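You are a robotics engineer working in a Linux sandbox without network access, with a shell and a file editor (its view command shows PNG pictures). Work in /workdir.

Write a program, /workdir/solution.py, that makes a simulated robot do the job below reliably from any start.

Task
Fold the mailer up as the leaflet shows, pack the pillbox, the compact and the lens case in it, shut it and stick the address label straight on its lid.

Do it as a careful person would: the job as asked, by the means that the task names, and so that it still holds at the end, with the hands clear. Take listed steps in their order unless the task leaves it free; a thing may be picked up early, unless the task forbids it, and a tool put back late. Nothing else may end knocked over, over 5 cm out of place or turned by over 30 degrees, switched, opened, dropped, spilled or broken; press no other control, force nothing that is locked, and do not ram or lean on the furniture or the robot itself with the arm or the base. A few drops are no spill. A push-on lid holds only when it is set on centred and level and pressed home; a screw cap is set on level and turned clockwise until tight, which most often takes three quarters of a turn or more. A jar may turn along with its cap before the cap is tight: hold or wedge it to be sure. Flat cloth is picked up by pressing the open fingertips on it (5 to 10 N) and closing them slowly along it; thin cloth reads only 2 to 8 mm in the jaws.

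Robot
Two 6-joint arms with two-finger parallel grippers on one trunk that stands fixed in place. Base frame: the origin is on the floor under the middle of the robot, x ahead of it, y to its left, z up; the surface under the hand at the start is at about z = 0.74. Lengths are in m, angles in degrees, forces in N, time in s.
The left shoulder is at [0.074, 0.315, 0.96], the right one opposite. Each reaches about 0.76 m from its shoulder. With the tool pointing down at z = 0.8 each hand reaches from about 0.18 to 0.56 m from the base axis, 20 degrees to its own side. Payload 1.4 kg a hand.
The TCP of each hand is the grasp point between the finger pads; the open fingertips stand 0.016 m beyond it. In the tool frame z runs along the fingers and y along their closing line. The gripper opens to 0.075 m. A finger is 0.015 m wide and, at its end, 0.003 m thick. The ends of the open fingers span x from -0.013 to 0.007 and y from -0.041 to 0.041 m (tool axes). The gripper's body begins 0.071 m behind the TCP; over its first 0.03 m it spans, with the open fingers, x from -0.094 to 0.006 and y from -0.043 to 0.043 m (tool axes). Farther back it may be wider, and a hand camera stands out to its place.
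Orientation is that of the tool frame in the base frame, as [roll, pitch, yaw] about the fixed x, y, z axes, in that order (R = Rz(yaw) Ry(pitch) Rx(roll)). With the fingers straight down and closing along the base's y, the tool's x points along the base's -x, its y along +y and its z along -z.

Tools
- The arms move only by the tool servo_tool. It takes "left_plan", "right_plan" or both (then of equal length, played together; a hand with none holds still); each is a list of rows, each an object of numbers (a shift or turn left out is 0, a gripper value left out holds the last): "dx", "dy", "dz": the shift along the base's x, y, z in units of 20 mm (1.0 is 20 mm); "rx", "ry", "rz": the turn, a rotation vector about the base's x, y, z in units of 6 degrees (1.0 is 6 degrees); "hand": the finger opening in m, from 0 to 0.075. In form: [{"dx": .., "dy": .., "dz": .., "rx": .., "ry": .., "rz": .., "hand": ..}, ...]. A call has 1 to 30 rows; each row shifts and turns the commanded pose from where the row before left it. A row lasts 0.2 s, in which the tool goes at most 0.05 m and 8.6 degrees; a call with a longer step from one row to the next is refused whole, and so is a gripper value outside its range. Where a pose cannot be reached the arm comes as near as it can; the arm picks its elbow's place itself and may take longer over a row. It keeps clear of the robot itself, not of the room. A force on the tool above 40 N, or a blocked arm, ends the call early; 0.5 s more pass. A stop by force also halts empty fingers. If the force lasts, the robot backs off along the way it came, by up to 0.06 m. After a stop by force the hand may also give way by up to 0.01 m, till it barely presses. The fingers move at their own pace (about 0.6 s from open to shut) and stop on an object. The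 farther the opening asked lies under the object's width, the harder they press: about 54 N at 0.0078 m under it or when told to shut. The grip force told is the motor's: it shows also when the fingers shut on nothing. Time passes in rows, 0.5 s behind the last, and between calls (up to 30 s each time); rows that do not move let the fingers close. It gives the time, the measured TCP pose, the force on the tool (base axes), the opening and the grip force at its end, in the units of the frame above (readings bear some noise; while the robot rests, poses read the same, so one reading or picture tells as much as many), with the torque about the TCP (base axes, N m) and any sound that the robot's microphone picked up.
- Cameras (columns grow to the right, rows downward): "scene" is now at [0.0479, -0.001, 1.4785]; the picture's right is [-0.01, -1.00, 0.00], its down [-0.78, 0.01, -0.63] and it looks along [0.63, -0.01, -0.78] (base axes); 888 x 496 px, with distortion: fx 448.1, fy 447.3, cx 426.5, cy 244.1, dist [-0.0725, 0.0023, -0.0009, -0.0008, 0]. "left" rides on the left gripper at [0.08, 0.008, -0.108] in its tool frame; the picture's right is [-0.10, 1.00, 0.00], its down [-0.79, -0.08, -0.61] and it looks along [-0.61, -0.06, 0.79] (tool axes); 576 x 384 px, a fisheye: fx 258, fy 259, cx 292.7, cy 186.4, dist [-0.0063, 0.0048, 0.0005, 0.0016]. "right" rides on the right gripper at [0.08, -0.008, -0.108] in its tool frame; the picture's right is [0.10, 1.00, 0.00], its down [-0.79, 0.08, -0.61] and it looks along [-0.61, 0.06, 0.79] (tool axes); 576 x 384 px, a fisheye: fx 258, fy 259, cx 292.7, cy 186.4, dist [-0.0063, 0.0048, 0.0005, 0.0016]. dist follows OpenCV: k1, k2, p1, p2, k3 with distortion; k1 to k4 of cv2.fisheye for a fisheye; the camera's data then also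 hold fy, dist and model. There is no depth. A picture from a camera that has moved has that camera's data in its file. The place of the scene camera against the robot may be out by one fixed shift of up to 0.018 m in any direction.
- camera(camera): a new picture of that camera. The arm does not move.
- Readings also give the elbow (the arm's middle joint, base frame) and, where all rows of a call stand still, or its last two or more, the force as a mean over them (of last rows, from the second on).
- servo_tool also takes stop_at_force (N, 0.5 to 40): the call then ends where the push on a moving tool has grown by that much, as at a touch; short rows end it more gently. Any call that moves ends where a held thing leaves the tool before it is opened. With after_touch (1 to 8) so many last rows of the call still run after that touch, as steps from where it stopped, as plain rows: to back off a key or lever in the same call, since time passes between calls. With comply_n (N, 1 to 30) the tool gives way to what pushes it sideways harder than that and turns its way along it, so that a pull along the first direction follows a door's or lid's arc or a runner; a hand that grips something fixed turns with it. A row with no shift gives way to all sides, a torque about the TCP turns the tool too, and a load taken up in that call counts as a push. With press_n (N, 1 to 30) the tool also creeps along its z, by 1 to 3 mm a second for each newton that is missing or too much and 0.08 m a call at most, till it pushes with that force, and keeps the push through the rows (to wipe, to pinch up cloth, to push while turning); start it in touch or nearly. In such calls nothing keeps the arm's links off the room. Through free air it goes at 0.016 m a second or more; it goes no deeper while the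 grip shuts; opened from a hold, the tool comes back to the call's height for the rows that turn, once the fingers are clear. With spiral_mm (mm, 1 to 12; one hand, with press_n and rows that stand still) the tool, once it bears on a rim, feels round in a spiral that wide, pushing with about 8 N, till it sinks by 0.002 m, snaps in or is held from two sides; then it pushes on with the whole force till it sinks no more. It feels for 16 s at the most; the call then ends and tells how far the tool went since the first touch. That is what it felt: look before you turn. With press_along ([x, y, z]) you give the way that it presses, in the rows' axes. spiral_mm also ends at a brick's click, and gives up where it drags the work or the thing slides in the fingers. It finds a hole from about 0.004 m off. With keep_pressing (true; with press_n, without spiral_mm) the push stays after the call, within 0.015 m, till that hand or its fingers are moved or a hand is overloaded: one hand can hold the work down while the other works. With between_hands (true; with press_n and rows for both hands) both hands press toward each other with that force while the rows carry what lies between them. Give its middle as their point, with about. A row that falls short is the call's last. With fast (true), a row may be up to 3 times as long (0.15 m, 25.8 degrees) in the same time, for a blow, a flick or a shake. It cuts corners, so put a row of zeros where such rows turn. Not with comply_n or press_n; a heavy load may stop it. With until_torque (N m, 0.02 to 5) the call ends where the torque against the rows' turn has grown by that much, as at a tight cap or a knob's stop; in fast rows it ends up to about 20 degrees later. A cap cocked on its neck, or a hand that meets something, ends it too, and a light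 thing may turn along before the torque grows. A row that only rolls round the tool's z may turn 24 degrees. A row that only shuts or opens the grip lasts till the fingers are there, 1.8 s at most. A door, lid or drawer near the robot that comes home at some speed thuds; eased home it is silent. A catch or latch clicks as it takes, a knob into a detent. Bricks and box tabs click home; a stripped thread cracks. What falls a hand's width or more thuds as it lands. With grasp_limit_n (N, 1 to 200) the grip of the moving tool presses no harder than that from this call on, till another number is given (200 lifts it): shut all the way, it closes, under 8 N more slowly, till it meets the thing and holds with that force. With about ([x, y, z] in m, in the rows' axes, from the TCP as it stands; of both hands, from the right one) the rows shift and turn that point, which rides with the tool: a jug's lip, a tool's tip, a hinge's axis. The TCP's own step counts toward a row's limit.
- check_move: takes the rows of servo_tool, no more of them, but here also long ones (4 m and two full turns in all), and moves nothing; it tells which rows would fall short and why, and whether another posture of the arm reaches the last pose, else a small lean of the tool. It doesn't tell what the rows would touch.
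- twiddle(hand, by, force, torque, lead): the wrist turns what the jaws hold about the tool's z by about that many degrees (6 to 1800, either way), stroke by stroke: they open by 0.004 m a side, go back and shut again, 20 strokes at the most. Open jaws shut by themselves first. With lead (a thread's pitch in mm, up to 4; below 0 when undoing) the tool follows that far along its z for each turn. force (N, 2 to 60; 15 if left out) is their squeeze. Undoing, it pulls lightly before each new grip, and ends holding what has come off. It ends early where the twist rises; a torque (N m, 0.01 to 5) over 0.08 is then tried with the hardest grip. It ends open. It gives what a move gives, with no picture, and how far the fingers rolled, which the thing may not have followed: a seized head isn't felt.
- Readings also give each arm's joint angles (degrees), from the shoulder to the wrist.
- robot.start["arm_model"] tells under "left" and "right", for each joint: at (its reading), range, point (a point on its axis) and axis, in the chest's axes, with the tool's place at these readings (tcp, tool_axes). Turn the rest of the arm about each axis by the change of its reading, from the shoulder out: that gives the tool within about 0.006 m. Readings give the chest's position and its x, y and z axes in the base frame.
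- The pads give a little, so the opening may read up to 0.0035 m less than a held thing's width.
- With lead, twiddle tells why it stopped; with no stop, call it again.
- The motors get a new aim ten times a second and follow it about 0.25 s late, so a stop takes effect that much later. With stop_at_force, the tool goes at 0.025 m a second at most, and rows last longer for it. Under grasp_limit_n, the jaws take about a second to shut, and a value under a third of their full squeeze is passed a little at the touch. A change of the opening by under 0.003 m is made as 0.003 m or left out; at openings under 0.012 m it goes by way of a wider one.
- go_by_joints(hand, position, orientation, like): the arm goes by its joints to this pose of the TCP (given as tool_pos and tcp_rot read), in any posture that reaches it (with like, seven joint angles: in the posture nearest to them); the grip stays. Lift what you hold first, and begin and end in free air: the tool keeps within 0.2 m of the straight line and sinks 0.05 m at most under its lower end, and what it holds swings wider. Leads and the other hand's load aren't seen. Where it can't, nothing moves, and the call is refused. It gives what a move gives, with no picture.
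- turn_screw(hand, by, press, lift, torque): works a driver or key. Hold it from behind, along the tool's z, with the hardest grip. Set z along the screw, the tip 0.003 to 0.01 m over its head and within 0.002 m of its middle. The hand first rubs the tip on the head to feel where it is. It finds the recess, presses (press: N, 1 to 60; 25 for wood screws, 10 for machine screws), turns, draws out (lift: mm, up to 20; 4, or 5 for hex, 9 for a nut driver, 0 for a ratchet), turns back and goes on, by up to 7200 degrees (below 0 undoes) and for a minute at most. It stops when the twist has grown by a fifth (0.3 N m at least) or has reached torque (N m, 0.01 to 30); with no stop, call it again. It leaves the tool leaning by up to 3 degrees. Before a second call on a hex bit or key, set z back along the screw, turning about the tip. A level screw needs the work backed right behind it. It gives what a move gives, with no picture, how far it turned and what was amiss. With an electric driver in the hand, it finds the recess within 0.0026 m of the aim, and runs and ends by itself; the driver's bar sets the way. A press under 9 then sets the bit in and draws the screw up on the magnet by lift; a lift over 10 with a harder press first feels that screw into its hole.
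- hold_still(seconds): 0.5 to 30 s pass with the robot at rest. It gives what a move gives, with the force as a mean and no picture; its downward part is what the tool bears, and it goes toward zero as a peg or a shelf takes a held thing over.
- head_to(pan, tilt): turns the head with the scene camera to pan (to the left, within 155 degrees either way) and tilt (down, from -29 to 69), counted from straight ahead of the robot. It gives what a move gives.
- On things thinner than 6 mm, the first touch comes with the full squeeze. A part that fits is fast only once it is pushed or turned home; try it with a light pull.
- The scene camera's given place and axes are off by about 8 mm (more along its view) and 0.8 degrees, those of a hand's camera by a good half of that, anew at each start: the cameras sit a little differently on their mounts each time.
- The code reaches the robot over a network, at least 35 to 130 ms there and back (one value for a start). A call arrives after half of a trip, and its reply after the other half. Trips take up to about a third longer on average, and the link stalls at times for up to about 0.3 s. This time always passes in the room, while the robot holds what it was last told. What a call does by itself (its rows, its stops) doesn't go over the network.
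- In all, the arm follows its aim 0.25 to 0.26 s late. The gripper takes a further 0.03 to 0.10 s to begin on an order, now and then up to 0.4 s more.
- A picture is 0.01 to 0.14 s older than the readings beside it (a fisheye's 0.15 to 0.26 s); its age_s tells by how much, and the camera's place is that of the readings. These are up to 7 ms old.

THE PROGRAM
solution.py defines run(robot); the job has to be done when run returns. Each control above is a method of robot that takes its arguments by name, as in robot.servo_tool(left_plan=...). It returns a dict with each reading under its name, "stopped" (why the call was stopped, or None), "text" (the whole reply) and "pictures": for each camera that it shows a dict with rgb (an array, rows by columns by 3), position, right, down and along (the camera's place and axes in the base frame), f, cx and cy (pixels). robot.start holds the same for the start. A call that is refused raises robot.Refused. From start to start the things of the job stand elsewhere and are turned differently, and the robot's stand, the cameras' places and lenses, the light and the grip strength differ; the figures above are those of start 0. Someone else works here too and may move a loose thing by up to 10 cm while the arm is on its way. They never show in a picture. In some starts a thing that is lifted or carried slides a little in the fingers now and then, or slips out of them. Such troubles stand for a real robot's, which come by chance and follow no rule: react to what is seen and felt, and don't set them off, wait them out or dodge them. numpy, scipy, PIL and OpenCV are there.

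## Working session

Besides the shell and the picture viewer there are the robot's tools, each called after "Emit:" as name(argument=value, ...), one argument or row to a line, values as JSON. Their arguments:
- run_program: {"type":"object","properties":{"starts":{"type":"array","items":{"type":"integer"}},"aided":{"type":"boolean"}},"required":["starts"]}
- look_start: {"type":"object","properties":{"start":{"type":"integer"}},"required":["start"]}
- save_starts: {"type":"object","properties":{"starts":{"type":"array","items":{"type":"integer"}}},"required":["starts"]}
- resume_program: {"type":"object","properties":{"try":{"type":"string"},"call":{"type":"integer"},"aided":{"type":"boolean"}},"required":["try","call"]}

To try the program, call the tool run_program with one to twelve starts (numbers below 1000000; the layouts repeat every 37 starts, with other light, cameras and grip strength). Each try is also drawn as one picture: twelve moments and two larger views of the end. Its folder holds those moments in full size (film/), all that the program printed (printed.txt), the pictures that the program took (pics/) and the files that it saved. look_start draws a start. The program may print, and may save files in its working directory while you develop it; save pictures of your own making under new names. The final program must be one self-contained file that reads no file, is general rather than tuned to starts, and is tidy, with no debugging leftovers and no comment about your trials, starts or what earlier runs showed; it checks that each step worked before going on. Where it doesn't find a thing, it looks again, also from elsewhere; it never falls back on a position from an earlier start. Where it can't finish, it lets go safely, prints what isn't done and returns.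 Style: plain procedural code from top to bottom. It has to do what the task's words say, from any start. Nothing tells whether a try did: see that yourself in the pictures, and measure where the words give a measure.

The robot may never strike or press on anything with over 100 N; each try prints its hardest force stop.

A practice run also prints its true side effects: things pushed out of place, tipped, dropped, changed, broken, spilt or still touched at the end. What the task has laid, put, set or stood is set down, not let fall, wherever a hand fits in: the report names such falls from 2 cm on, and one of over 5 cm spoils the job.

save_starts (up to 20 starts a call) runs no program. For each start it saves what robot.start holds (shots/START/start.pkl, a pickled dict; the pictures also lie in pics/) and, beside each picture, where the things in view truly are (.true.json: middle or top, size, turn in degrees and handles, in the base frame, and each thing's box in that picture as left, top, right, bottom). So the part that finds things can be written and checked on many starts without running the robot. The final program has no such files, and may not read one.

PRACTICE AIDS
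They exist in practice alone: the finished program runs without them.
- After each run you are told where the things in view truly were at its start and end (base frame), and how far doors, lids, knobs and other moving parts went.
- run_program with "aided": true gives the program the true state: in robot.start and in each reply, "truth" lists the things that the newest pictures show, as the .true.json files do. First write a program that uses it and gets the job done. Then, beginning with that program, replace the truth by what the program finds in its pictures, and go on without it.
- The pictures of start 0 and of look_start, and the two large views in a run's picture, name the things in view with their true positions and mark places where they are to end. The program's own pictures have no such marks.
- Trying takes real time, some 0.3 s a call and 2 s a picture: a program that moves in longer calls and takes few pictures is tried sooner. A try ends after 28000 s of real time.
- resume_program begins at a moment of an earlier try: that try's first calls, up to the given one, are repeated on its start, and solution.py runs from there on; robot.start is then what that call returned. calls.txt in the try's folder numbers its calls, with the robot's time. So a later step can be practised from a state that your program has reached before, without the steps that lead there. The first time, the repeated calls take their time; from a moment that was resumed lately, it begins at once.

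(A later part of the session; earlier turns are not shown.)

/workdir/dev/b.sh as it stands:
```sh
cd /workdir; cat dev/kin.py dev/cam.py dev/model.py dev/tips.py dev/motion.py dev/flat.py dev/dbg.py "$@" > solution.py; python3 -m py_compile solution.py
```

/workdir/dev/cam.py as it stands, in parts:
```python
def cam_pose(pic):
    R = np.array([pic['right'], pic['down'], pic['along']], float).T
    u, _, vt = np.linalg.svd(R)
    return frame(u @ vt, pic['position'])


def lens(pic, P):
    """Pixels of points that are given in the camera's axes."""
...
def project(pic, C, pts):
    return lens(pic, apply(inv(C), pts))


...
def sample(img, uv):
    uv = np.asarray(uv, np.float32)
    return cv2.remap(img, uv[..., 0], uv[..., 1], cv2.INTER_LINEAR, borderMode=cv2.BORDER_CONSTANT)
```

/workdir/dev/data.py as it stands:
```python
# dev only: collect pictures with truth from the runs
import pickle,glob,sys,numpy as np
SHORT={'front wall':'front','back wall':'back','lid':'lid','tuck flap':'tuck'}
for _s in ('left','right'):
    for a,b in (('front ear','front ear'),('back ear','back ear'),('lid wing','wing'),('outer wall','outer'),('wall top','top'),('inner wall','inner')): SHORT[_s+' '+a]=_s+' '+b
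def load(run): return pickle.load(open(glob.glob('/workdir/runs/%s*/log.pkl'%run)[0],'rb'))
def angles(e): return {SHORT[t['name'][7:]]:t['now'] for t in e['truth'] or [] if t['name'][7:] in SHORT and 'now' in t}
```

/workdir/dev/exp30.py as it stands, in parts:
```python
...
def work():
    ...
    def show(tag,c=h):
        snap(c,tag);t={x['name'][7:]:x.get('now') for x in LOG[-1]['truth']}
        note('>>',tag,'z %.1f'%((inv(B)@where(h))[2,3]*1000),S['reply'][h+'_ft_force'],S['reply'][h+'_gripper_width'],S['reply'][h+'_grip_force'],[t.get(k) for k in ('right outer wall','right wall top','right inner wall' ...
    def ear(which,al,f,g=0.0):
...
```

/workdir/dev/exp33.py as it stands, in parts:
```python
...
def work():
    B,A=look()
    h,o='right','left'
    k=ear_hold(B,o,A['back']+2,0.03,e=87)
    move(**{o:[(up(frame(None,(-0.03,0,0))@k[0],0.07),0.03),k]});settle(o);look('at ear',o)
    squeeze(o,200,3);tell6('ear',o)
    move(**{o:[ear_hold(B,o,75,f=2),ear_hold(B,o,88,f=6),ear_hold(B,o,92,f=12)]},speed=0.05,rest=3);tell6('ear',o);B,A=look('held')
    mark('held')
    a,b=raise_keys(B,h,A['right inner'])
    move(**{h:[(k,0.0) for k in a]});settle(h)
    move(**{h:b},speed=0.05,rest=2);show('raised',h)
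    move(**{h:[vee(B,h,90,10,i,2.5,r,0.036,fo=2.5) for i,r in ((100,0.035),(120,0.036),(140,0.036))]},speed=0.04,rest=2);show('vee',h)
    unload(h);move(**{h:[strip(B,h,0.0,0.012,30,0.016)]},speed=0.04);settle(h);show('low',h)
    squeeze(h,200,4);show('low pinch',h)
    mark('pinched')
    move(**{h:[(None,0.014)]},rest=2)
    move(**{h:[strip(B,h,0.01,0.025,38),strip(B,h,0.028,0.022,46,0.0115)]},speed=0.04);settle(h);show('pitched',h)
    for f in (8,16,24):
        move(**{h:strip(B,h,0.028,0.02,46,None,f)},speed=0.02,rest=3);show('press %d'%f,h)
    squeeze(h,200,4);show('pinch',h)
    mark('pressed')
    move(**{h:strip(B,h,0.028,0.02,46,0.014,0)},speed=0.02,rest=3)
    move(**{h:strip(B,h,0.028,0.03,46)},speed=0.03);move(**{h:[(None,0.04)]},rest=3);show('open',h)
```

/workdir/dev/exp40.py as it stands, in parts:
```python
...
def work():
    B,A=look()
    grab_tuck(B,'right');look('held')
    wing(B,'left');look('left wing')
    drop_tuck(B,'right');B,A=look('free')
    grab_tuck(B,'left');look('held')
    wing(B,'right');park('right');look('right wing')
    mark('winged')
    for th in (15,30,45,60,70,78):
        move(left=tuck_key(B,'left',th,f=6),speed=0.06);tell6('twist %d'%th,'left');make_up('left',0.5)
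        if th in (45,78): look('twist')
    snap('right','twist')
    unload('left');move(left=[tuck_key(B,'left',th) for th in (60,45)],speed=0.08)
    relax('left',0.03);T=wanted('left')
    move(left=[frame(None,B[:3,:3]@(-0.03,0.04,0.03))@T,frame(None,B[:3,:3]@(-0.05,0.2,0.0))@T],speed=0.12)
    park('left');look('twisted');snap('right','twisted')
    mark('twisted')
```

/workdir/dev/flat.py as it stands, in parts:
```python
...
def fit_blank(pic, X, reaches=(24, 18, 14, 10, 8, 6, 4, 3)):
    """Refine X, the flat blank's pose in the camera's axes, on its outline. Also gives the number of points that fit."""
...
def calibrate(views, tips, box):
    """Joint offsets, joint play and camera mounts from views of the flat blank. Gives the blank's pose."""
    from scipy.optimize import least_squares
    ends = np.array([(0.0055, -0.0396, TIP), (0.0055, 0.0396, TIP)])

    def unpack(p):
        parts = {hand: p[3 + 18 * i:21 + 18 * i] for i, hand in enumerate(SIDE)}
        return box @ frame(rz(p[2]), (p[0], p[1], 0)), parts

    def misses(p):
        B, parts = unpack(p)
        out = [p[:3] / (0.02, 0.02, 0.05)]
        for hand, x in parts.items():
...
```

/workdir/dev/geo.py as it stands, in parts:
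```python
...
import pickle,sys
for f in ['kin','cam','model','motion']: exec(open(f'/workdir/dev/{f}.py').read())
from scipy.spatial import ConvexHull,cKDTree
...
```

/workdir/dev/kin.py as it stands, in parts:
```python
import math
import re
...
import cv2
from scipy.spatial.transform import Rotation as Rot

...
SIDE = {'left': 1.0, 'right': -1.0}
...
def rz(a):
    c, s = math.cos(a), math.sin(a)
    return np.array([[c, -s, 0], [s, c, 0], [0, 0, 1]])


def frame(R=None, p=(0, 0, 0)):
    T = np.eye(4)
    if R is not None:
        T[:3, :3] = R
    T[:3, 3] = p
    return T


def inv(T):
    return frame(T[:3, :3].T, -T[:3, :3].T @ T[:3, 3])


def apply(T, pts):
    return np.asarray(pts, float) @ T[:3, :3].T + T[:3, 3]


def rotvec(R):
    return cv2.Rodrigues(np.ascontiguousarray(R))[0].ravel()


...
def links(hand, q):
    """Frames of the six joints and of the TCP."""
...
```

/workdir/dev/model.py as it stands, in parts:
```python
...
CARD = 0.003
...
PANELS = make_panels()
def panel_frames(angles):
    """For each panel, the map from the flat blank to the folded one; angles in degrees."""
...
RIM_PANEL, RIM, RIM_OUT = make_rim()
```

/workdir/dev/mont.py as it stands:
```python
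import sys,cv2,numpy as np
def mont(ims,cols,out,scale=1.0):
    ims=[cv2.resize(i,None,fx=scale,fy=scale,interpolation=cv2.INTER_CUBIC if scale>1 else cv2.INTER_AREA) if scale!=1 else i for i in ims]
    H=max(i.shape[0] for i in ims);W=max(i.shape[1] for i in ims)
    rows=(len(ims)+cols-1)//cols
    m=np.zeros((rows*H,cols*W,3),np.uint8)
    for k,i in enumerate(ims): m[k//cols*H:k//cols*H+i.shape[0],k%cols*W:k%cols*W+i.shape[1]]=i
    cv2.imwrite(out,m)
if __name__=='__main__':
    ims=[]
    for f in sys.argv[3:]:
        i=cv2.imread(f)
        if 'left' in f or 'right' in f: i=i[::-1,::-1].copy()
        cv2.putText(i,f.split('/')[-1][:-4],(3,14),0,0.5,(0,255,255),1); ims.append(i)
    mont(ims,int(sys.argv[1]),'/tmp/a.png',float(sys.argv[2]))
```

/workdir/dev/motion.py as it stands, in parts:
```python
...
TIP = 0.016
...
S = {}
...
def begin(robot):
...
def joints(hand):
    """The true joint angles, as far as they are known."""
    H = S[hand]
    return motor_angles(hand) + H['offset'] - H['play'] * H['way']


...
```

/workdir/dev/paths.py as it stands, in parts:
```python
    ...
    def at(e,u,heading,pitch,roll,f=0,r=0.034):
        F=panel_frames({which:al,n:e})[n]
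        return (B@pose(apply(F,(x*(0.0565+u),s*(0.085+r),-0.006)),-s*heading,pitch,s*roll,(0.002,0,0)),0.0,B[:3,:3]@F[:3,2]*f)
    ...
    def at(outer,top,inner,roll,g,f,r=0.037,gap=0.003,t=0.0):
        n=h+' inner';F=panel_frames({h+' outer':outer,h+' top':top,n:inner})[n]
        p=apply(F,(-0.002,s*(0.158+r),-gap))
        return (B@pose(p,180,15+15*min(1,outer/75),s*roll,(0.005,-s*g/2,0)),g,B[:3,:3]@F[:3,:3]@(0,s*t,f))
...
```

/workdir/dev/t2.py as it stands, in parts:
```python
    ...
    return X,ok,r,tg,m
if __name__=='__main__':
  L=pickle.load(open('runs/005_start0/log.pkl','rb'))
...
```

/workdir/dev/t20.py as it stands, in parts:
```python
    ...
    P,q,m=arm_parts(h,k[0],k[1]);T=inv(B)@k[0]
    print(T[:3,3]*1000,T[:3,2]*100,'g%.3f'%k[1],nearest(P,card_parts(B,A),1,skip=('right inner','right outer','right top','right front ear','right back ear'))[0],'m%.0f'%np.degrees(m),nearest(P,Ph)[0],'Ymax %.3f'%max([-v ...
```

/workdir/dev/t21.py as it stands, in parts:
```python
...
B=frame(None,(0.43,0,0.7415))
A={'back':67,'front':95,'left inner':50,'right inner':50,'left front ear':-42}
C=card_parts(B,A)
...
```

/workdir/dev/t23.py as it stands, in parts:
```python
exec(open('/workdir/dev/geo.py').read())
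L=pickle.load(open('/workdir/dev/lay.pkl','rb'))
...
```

View /tmp/a.png

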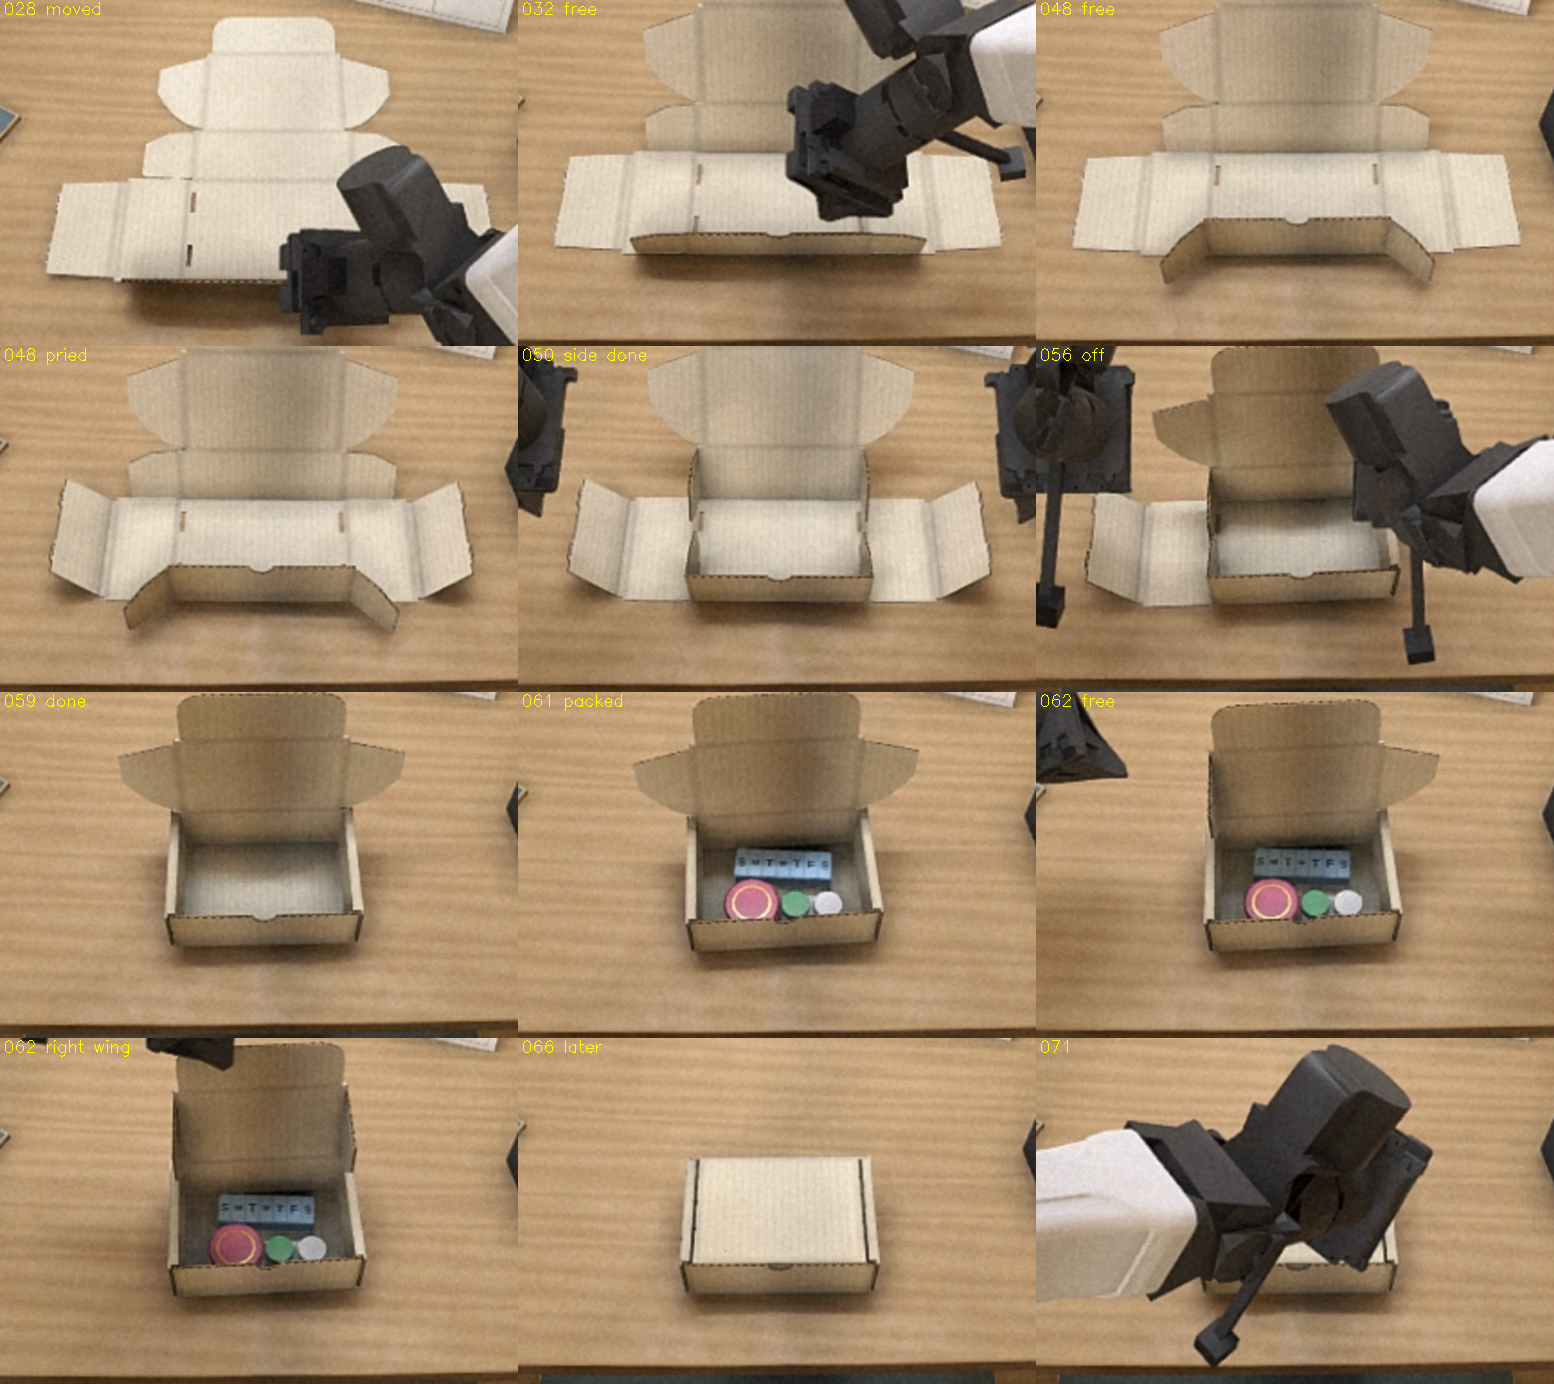

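```bash
cd /workdir; cat > dev/card.py <<'E'


def make_creases(step=0.004):
    """Points along the creases: the panel that turns about them, their place and the way into that panel."""
    names, pts, ways = [], [], []
    for name, (parent, point, out, outline) in PANELS.items():
        ends = np.array([p for p in outline if abs(np.subtract(p, point) @ out) < 1e-6])
        if parent:
            n = int(np.linalg.norm(ends[-1] - ends[0]) / step)
            for t in (np.arange(n) + 0.5) / n:
                names.append(name), pts.append([*(ends[0] + t * (ends[-1] - ends[0])), 0]), ways.append([*out, 0])
    return np.array(names), np.array(pts), np.array(ways, float)


def make_chart():
    """The flat blank, a pixel to the millimetre, with the number of the panel in each pixel."""
    chart = np.full((512, 512), 255, np.uint8)
    for k, panel in enumerate(PANELS.values()):
        cv2.fillPoly(chart, [np.round(np.array(panel[3])[:, ::-1] * 1000 + (255, 150)).astype(np.int32)], k)
    return chart


NAMES = list(PANELS)
CREASE_PANEL, CREASE, CREASE_IN = make_creases()
EDGE = np.r_[RIM, CREASE]
EDGE_OUT = np.r_[RIM_OUT, -CREASE_IN]
EDGE_PANEL = np.array([NAMES.index(n) for n in [*RIM_PANEL, *CREASE_PANEL]])
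EDGE_PARENT = np.array([NAMES.index(n) for n in [*RIM_PANEL, *(PANELS[n][0] for n in CREASE_PANEL)]])
CHART = make_chart()
ARM_BLOCKS = ((1, (-0.05, -0.055, -0.03), (0.05, 0.055, 0.3)), (2, (-0.11, -0.05, -0.04), (-0.01, 0.05, 0.28)),
              (3, (-0.095, -0.04, -0.035), (0.035, 0.04, 0.108)), (6, (-0.096, -0.05, -0.17), (0.008, 0.05, -0.06)),
              (6, (0, -0.022, -0.128), (0.1, 0.022, -0.093)), (6, (-0.06, -0.055, -0.06), (0.008, 0.055, -0.02)),
              (6, (-0.03, -0.045, -0.02), (0.008, 0.045, TIP)))


def card_edges(angles, eye):
    """The folded card's edges that show from eye, in the mailer's axes: their places, their directions,
    how far each shows as a dark cut rather than as a step, and their panels."""
    F = np.array(list(panel_frames(angles).values()))
    R = F[EDGE_PANEL, :3, :3]
    P = np.einsum('nij,nj->ni', R, EDGE) + F[EDGE_PANEL, :3, 3]
    out, face, other = np.einsum('nij,nj->ni', R, EDGE_OUT), R[:, :, 2], F[EDGE_PARENT, :3, 2]
    view = eye - P
    view /= np.linalg.norm(view, axis=1, keepdims=True)
    crease = EDGE_PANEL != EDGE_PARENT
    cut = np.clip((out * view).sum(1) / 0.4, 0, 1) * ~crease
    middle = (face + other) / 2
    P = P + middle * (np.sign((middle * view).sum(1)) * (1 - cut) * CARD / 2)[:, None]
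    seen = ~crease | ((face * other).sum(1) < 0.85)
    for k, T in enumerate(F):
        a, b = (P + view * 0.004 - T[:3, 3]) @ T[:3, :3], (eye - T[:3, 3]) @ T[:3, :3]
        hit = a[:, :2] + (b[:2] - a[:, :2]) * (a[:, 2] / (a[:, 2] - b[2] + 1e-9))[:, None]
        i, j = np.clip(hit * 1000 + (150.5, 255.5), 0, 511).astype(int).T
        seen &= (a[:, 2] * b[2] > 0) | (CHART[i, j] != k) | (EDGE_PANEL == k) | (EDGE_PARENT == k)
    return P[seen], np.cross(out, face)[seen], cut[seen], EDGE_PANEL[seen]


def arms_in(pic, C):
    """Mask of the pixels that the arms may cover."""
    mask = np.zeros(pic['rgb'].shape[:2], np.uint8)
    for hand in SIDE:
        L = links(hand, joints(hand))
        for k, low, high in ARM_BLOCKS:
            uv = project(pic, C, apply(L[k], list(itertools.product(*zip(low, high)))))
            cv2.fillConvexPoly(mask, cv2.convexHull(np.round(uv).astype(np.int32)), 1)
    return cv2.dilate(mask, np.ones((7, 7), np.uint8))


def edge_maps(pic, hidden):
    """For eight directions, how much each pixel looks like a step and like a dark line; 0 is no evidence."""
    level = cv2.GaussianBlur(np.log(pic['rgb'].astype(np.float32) + 10), (0, 0), 0.8)
    gy, gx = np.gradient(level, axis=(0, 1))
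    grey = level.mean(2)
    xx, yy, xy = (cv2.Sobel(grey, -1, i, j, ksize=3) / 4 for i, j in ((2, 0), (0, 2), (1, 1)))
    maps = np.zeros((2, 8) + grey.shape, np.float32)
    for k in range(8):
        c, s = math.cos(k * math.pi / 8), math.sin(k * math.pi / 8)
        across, along = c * gx + s * gy, c * gy - s * gx
        step = np.maximum(np.abs(across).max(2) - 0.7 * np.abs(along).max(2), 0)
        line = np.maximum(c * c * xx + 2 * c * s * xy + s * s * yy, 0)
        maps[:, k] = step / (step + 0.06) - 0.22, line / (line + 0.05) - 0.15
    return maps * (hidden == 0)


def evidence(pic, maps, X, edges, shifts=np.zeros((1, 3))):
    """How well each edge is borne out, with the mailer at X in the camera's axes and moved by each of the shifts."""
    P, along, cut, _ = edges
    d = lens(pic, apply(X, P + along * 0.001)) - lens(pic, apply(X, P))
    way = np.round(np.arctan2(d[:, 0], -d[:, 1]) * 8 / math.pi).astype(int) % 8
    height, width = maps.shape[2:]
    uv = np.clip(lens(pic, apply(X, P + shifts[:, None])), 0, (width - 1, height - 1)).astype(np.float32)
    uv[..., 1] += way * height
    step, line = (sample(m.reshape(-1, width), uv) for m in maps)
    return (cut * line + (1 - cut) * step) * np.linalg.norm(d, axis=1)


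def planar(x, y, yaw):
    return frame(rz(math.radians(yaw)), (x, y, 0))


def place_card(pic, C, maps, B, edges, reach, step, turns):
    """The best pose on a grid around B."""
    line = np.arange(-reach, reach + step / 2, step)
    shifts = np.array([(x, y, 0) for x in line for y in line])
    scores = np.array([evidence(pic, maps, inv(C) @ B @ planar(0, 0, a), edges, shifts).sum(1) for a in turns])
    i, j = np.unravel_index(scores.argmax(), scores.shape)
    return B @ planar(0, 0, turns[i]) @ frame(None, shifts[j])


def fit_card(pic, C, B, angles, free, hidden, reach=0.016):
    """The mailer's pose near B and its free angles, each within its range. Also gives how well they fit (0 to 1)."""
    maps, angles = edge_maps(pic, hidden), dict(angles)

    def edges():
        return card_edges(angles, apply(inv(B), C[:3, 3]))

    def scan(name, values):
        scores = []
        for angles[name] in values:
            scores.append(evidence(pic, maps, inv(C) @ B, edges()).sum())
        angles[name] = float(values[np.argmax(scores)])

    if reach > 0.02:
        wide = np.array([[cv2.blur(cv2.dilate(m, np.ones((5, 5))), (3, 3)) for m in kind] for kind in maps])
        B = place_card(pic, C, wide, B, [e[::4] for e in edges()], reach, 0.007, np.arange(-32, 33, 4))
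    B = place_card(pic, C, maps, B, [e[::2] for e in edges()], 0.016, 0.002, np.arange(-7, 7.1, 1))
    for size in (1, 0.5, 0.2):
        for name, (low, high) in free.items():
            near = np.clip(angles.get(name, 0) + size * np.arange(-5, 5.1), low, high)
            scan(name, np.arange(low, high + 1, 1.5) if size == 1 else near)
        B = place_card(pic, C, maps, B, edges(), 0.004 * size, 0.001 * size, np.arange(-3, 4) * 0.5 * size)
    found = evidence(pic, maps, inv(C) @ B, edges())[0]
    return B, angles, found.sum() / (np.count_nonzero(found) + 20) / 0.25
E
sed -i 's/^import math$/import itertools\nimport math/' dev/kin.py
cat > dev/tc.py <<'E'
import sys,time;sys.path.append('/workdir/dev')
from data import *
for f in ['kin','cam','model','motion','flat','card']: exec(open(f'/workdir/dev/{f}.py').read())
np.set_printoptions(precision=1,suppress=True,linewidth=200)
def overlay(pic,C,B,A,hidden,tag=''):
    u,v=project(pic,C,apply(B,(0.03,0,0.05))).astype(int);u=np.clip(u,140,740);v=np.clip(v,100,390);k=2
    im=pic['rgb'][...,::-1].copy();im[hidden>0]=im[hidden>0]//2+(60,0,0)
    im=cv2.resize(im[v-100:v+100,u-140:u+140],None,fx=k,fy=k,interpolation=cv2.INTER_CUBIC)
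    P,_,cut,_=card_edges(A,apply(inv(B),C[:3,3]))
    for p,c in zip(project(pic,C,apply(B,P)),cut):
        q=((p-(u-140,v-100)+0.5)*k-0.5).round().astype(int)
        if 0<=q[0]<im.shape[1] and 0<=q[1]<im.shape[0]: im[q[1],q[0]]=(0,255,0) if c>0.5 else (0,0,255)
    cv2.putText(im,tag,(3,14),0,0.5,(0,255,255),1);return im
if __name__=='__main__':
    from mont import mont
    s=pickle.load(open('/workdir/shots/0/start.pkl','rb'));pic=s['pictures']['scene']
    B0=frame(rz(np.radians(1)),(0.4555,0.020,0.7415))
    X,n,part,info=fit_blank(pic,inv(cam_pose(pic))@B0);C=B0@inv(X);print(n,part,(C[:3,3]-cam_pose(pic)[:3,3])*1000,np.degrees(rotvec(C[:3,:3]@cam_pose(pic)[:3,:3].T)))
    ims=[]
    BOX={'front':89,'back':90}
    for h in SIDE: BOX.update({h+' '+k:90 for k in ('front ear','back ear','outer','top','inner')})
    cases=(('028',8,{},dict(front=(30,100))),('032',11,{'back':70,'front':80},dict(back=(40,100),front=(50,110))),
      ('048',7,{'back':70,'front':100},{'back':(40,100),'front':(60,125),'left front ear':(-70,20),'right front ear':(-70,20)}),
      ('048',25,{'back':67,'front':100,'left front ear':-42,'right front ear':-42,'left inner':45,'right inner':45},{'left inner':(0,80),'right inner':(0,80),'back':(40,100),'front':(60,125)}),
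      ('050',8,{'back':67,'front':100,'left inner':49,'right inner':49,**{h+e:90 for h in SIDE for e in (' front ear',' back ear')}},{'back':(40,100),'front':(60,125),**{h+e:(30,120) for h in SIDE for e in (' front ear',' back ear')}}),
      ('056',2,{**BOX,'left outer':0,'left top':0,'left inner':48},{'left inner':(0,80),'back':(70,100),'front':(70,110),'right outer':(40,95)}),
      ('059',7,BOX,{'lid':(-20,20),'left outer':(40,95),'right outer':(40,95)}),('061',16,BOX,{'lid':(-20,20),'tuck':(-20,20)}),
      ('062',8,{**BOX,'left wing':85},{'left wing':(0,120),'right wing':(-10,120),'lid':(-20,20)}),('062',15,{**BOX,'left wing':85,'right wing':85},{'left wing':(0,120),'right wing':(0,120),'lid':(-20,20)}),
      ('066',16,{**BOX,'left wing':89,'right wing':89,'tuck':90,'lid':90},{'lid':(60,93)}),('071',0,{**BOX,'left wing':89,'right wing':89,'tuck':90,'lid':90},{}))
    rng=np.random.default_rng(0)
    for r,i,A0,free in cases:
        e=load(r)[i];S.update(e['S'],reply=e['r']);pic=e['pic']
        m=[t for t in e['truth'] if t['name']=='mailer'][0]
        G=frame(rz(np.radians(m['yaw']+90)),[m['centre'][0]-0.0075,m['centre'][1]+0.004,0.7415])
        hidden=arms_in(pic,C);far=len(sys.argv)>1
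        t=time.time();B,A,q=fit_card(pic,C,G@planar(*rng.uniform(-1,1,3)*((0.07,0.07,20) if far else (0.01,0.01,4))),A0,free,hidden,0.11 if far else 0.016);D=inv(G)@B;T=angles(e)
        print(r,i,'%.1fs q %.2f'%(time.time()-t,q),D[:2,3]*1000,'%.1f'%np.degrees(rotvec(D[:3,:3])[2]),{k:(round(A[k],1),T.get(k)) for k in free})
        ims.append(overlay(pic,C,B,A,hidden,r))
    mont(ims,3,'/tmp/a.png',1.0)
E
python3 dev/tc.py
```

```text
433 0.9863325740318907 [-10.2   3.8   5.2] [-0.3  0.9  0.1]
028 8 0.6s q 0.79 [-1.8  2.1] 0.1 {'front': (66.0, 65.7)}
032 11 0.7s q 0.81 [-1.4  0.3] 0.6 {'back': (66.5, 67.0), 'front': (82.2, 81.9)}
048 7 1.0s q 0.64 [-1.6  0.1] 0.2 {'back': (66.2, None), 'front': (64.5, None), 'left front ear': (0.8, -42.2), 'right front ear': (1.0, -42.2)}
048 25 1.0s q 0.66 [-1.5  0.1] 0.4 {'left inner': (49.6, 49.3), 'right inner': (47.5, 49.5), 'back': (66.2, None), 'front': (95.0, None)}
050 8 1.3s q 0.66 [-1.5 -0.6] 0.4 {'back': (59.3, None), 'front': (86.1, None), 'left front ear': (92.5, 94.2), 'left back ear': (84.9, 86.1), 'right front ear': (95.2, 94.9), 'right back ear': (89.1, 89.1)}
056 2 0.9s q 0.64 [-1.1 -0.5] -0.1 {'left inner': (43.5, 48.2), 'back': (87.0, 88.1), 'front': (88.7, 88.3), 'right outer': (45.5, 89.6)}
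059 7 0.7s q 0.59 [-0.   0.3] 0.1 {'lid': (-2.5, None), 'left outer': (88.8, 89.6), 'right outer': (88.8, 89.6)}
061 16 0.6s q 0.61 [0.  0.6] 0.5 {'lid': (-3.8, None), 'tuck': (2.0, None)}
062 8 0.9s q 0.60 [-0.7 -0.1] 0.1 {'left wing': (88.0, 88.4), 'right wing': (-0.8, -1.3), 'lid': (-0.5, 0.1)}
062 15 0.9s q 0.55 [0.4 0.5] -0.0 {'left wing': (88.0, 88.4), 'right wing': (86.8, 86.9), 'lid': (-1.0, -1.3)}
066 16 0.5s q 0.78 [-0.7 -0. ] -0.0 {'lid': (91.7, None)}
071 0 0.5s q 0.19 [-18.2  -4.6] -7.0 {}
```

View /tmp/a.png

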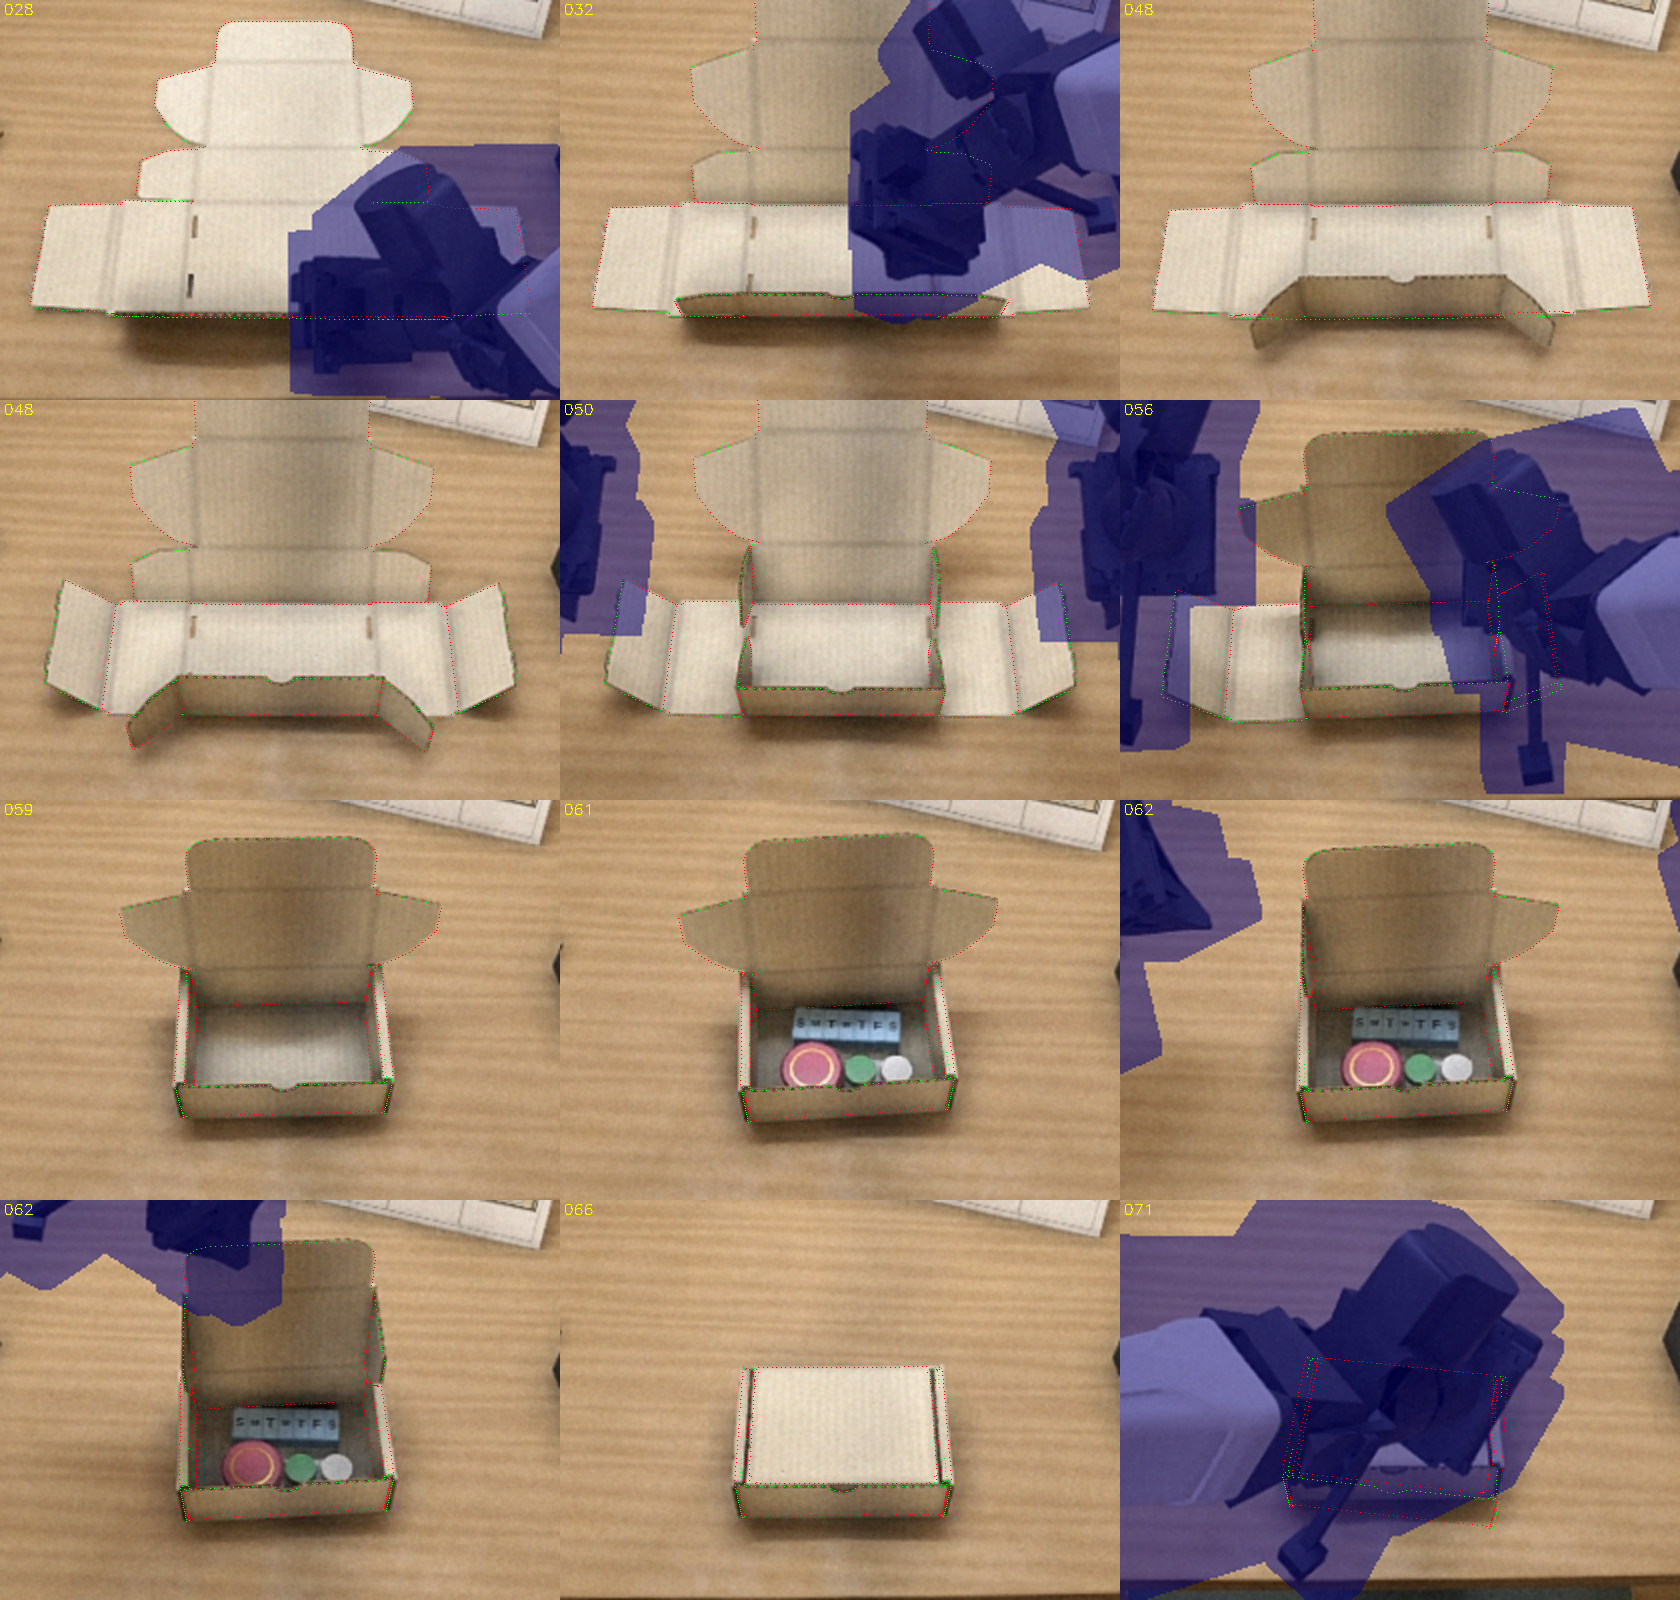

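```bash
cd /workdir; python3 - <<'E'
s=open('dev/card.py').read()
s=s.replace("cut = np.clip((out * view).sum(1) / 0.4, 0, 1) * ~crease","cut = np.clip((out * view).sum(1) / 0.4, 0, 1) * ~crease * (P[:, 2] > 0.004)")
s=s.replace('''    d = lens(pic, apply(X, P + along * 0.001)) - lens(pic, apply(X, P))
''','''    at = lens(pic, apply(X, P))
    d = lens(pic, apply(X, P + along * 0.004)) - at
    length = np.linalg.norm(d, axis=1)
    # Edges that fall on each other in the picture share their evidence.
    pairs = cKDTree(at).query_pairs(3.0, output_type='ndarray').T
    near = np.exp(-((at[pairs[0]] - at[pairs[1]]) ** 2).sum(1) / 2.9)
    crowd = length + sum(np.bincount(a, near * length[b], len(at)) for a, b in (pairs, pairs[::-1]))
''')
s=s.replace("* np.linalg.norm(d, axis=1)\n\n\ndef planar","* length / np.maximum(crowd, 3.0)\n\n\ndef planar")
s=s.replace('''            scores.append(evidence(pic, maps, inv(C) @ B, edges()).sum())
''','''            scores.append(evidence(pic, maps, inv(C) @ B, edges()).sum() - 0.02 * abs(angles[name] - guess.get(name, 0)))
''').replace("maps, angles = edge_maps(pic, hidden), dict(angles)","maps, angles = edge_maps(pic, hidden), dict(guess)").replace("def fit_card(pic, C, B, angles,","def fit_card(pic, C, B, guess,")
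s=s.replace("/ (np.count_nonzero(found) + 20) / 0.25","/ (np.count_nonzero(found) + 40) / 0.33")
open('dev/card.py','w').write(s)
s=open('dev/kin.py').read().replace("from scipy.spatial.transform","from scipy.optimize import least_squares\nfrom scipy.spatial import cKDTree\nfrom scipy.spatial.transform");open('dev/kin.py','w').write(s)
s=open('dev/flat.py').read().replace("    from scipy.optimize import least_squares\n","");open('dev/flat.py','w').write(s)
E
python3 dev/tc.py; python3 dev/tc.py far | cut -c1-60
```

```text
433 0.9863325740318907 [-10.2   3.8   5.2] [-0.3  0.9  0.1]
028 8 0.7s q 0.69 [0.2 1.7] 0.2 {'front': (63.5, 65.7)}
032 11 0.7s q 0.64 [0.4 0.3] 0.6 {'back': (67.5, 67.0), 'front': (80.3, 81.9)}
048 7 1.0s q 0.57 [-0.3  0.1] 0.2 {'back': (67.0, None), 'front': (62.9, None), 'left front ear': (0.4, -42.2), 'right front ear': (-0.2, -42.2)}
048 25 1.0s q 0.60 [-1.1  0.1] 0.4 {'left inner': (49.6, 49.3), 'right inner': (47.5, 49.5), 'back': (66.4, None), 'front': (95.0, None)}
050 8 1.3s q 0.61 [-1.5 -0.6] 0.4 {'back': (59.3, None), 'front': (86.1, None), 'left front ear': (92.5, 94.2), 'left back ear': (84.8, 86.1), 'right front ear': (95.2, 94.9), 'right back ear': (89.1, 89.1)}
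056 2 1.0s q 0.57 [-0.9 -0.3] -0.3 {'left inner': (43.5, 48.2), 'back': (87.0, 88.1), 'front': (88.5, 88.3), 'right outer': (90.0, 89.6)}
059 7 0.8s q 0.52 [-0.   0.5] 0.1 {'lid': (-2.5, None), 'left outer': (88.8, 89.6), 'right outer': (88.8, 89.6)}
061 16 0.7s q 0.53 [0.  0.6] 0.5 {'lid': (-3.7, None), 'tuck': (1.7, None)}
062 8 1.0s q 0.52 [-0.7 -0.1] 0.1 {'left wing': (88.0, 88.4), 'right wing': (-0.6, -1.3), 'lid': (-0.5, 0.1)}
062 15 1.0s q 0.47 [0.4 0.6] -0.0 {'left wing': (88.1, 88.4), 'right wing': (86.6, 86.9), 'lid': (-1.0, -1.3)}
066 16 0.5s q 0.61 [-0.9  0.3] -0.1 {'lid': (90.0, None)}
071 0 0.4s q 0.15 [-18.3  -4.6] -7.0 {}
433 0.9863325740318907 [-10.2   3.8   5.2] [-0.3  0.9  0.1]
028 8 0.8s q 0.69 [0.6 1.5] 0.2 {'front': (63.2, 65.7)}
032 11 0.9s q 0.66 [-0.5  0.3] 0.5 {'back': (67.0, 67.0), 'f
048 7 1.2s q 0.63 [-0.8  0.1] 0.2 {'back': (66.7, None), 'fr
048 25 1.2s q 0.59 [-0.7  0.1] 0.4 {'left inner': (49.2, 49.
050 8 1.6s q 0.61 [-1.5 -0.3] 0.3 {'back': (59.3, None), 'fr
056 2 1.2s q 0.58 [-2.4 -0.6] -0.7 {'left inner': (42.1, 48.
059 7 1.0s q 0.52 [0.1 0.6] -0.0 {'lid': (-2.4, None), 'left
061 16 0.8s q 0.53 [0.  0.6] 0.5 {'lid': (-3.7, None), 'tuck
062 8 1.2s q 0.52 [-0.6 -0.1] 0.1 {'left wing': (88.0, 88.4)
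062 15 1.2s q 0.47 [0.5 0.5] 0.0 {'left wing': (88.0, 88.4),
066 16 0.7s q 0.61 [-1.   0.3] -0.2 {'lid': (90.0, None)}
071 0 0.7s q -0.01 [-92.9 -30.9] -43.2 {}
```

```bash
cd /workdir; cat > dev/tf.py <<'E'
import sys,time,json,glob;sys.path.append('/workdir/dev')
from data import *
from mont import mont
for f in ['kin','cam','model','motion','flat','card']: exec(open(f'/workdir/dev/{f}.py').read())
np.set_printoptions(precision=2,suppress=True,linewidth=200)
LAY=pickle.load(open('/workdir/dev/lay.pkl','rb'))
class R: pass
def start(i):
    r=R();r.start=pickle.load(open('/workdir/shots/%d/start.pkl'%i,'rb'));begin(r);return r.start['pictures']['scene']
E
cat > /tmp/t.py <<'E'
exec(open('/workdir/dev/tf.py').read())
ims=[];ok=0
for i in range(37):
    pic=start(i);C=cam_pose(pic);hid=arms_in(pic,C);t=time.time()
    maps=edge_maps(pic,hid);wide=np.array([[cv2.blur(cv2.dilate(m,np.ones((5,5))),(3,3)) for m in kind] for kind in maps])
    B=frame(None,(0.43,-0.05,0.7415));E=[e[::5] for e in card_edges({},apply(inv(B),C[:3,3]))]
    B=place_card(pic,C,wide,B,E,0.28,0.009,np.arange(-90,91,4));t1=time.time()-t
    B,A,q=fit_card(pic,C,B,{},{},hid)
    X,n,part,info=fit_blank(pic,inv(C)@B,(6,4,3,3))
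    m=LAY[i]['mailer'];print(i,'%.1f q %.2f'%(t1,q),n,'%.2f'%part,((B[:2,3]-m['centre'][:2])*1000).round(),round(np.degrees(rotvec(B[:3,:3])[2])-m['yaw']-90),end=' | ' if i%2==0 else '\n')
    if 'compact' in LAY[i] and len(ims)<18:
        u,v=project(pic,C,np.array(LAY[i]['compact']['centre'])).astype(int)
        if hid[v-40:v+40,u-50:u+50].mean()<0.05: ims.append(cv2.resize(pic['rgb'][v-65:v+65,u-65:u+65,::-1],None,fx=2,fy=2,interpolation=cv2.INTER_CUBIC))
mont(ims,6,'/tmp/a.png')
E
python3 /tmp/t.py
```

```text
0 1.8 q 0.61 433 0.99 [15.  4.] 0 | 1 1.8 q 0.48 233 0.94 [23. -4.] 0
2 2.0 q 0.70 367 0.96 [30. -1.] 0 | 3 1.8 q 0.64 421 0.96 [-8. -8.] 1
4 1.8 q 0.65 329 0.96 [-12. -10.] 1 | 5 2.0 q 0.59 362 0.97 [18. -4.] -1
6 1.8 q 0.54 228 0.97 [10. -6.] 0 | 7 1.8 q 0.50 277 0.98 [-8. -7.] 0
8 1.9 q 0.13 48 0.48 [-202. -137.] 14 | 9 1.9 q 0.59 325 0.96 [6. 1.] 0
10 1.8 q 0.54 279 0.97 [27.  4.] 0 | 11 1.8 q 0.53 426 0.98 [21.  2.] 1
12 1.8 q 0.47 335 0.98 [27. 14.] 0 | 13 1.9 q 0.52 430 0.98 [-9. -4.] 0
14 1.8 q 0.72 285 0.97 [-5. -4.] -1 | 15 1.8 q 0.69 433 0.98 [11. -6.] 0
16 1.8 q 0.58 363 0.97 [ 14. -13.] 0 | 17 1.8 q 0.55 256 0.98 [ 7. -8.] 0
18 1.6 q 0.58 247 0.97 [-3. -4.] 1 | 19 1.6 q 0.57 303 0.98 [ 9. 14.] 0
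20 1.8 q 0.67 353 0.96 [  3. -12.] 0 | 21 1.9 q 0.45 434 0.99 [13.  7.] 0
22 1.8 q 0.37 362 0.98 [20.  5.] 0 | 23 1.8 q 0.33 432 0.99 [-17.  13.] -1
24 1.9 q 0.25 384 0.96 [14. -8.] -1 | 25 1.9 q 0.76 386 0.98 [-10.   1.] 1
26 1.8 q 0.65 371 0.97 [-1. -2.] 1 | 27 1.8 q 0.70 262 0.96 [-11.  -1.] 0
28 2.0 q 0.33 313 0.98 [10. -5.] -1 | 29 1.8 q 0.32 425 0.97 [-5.  1.] -1
30 1.9 q 0.57 260 0.97 [-2.  2.] 0 | 31 1.8 q 0.53 430 0.98 [-8. -6.] 0
32 1.8 q 0.54 426 0.97 [ 8. -6.] -1 | 33 1.9 q 0.55 428 0.97 [ 5. -3.] 0
34 1.6 q 0.71 431 0.98 [13. 12.] -1 | 35 1.6 q 0.57 430 0.98 [7. 2.] 1
36 1.8 q 0.57 342 0.96 [8. 2.] 0 | 
```

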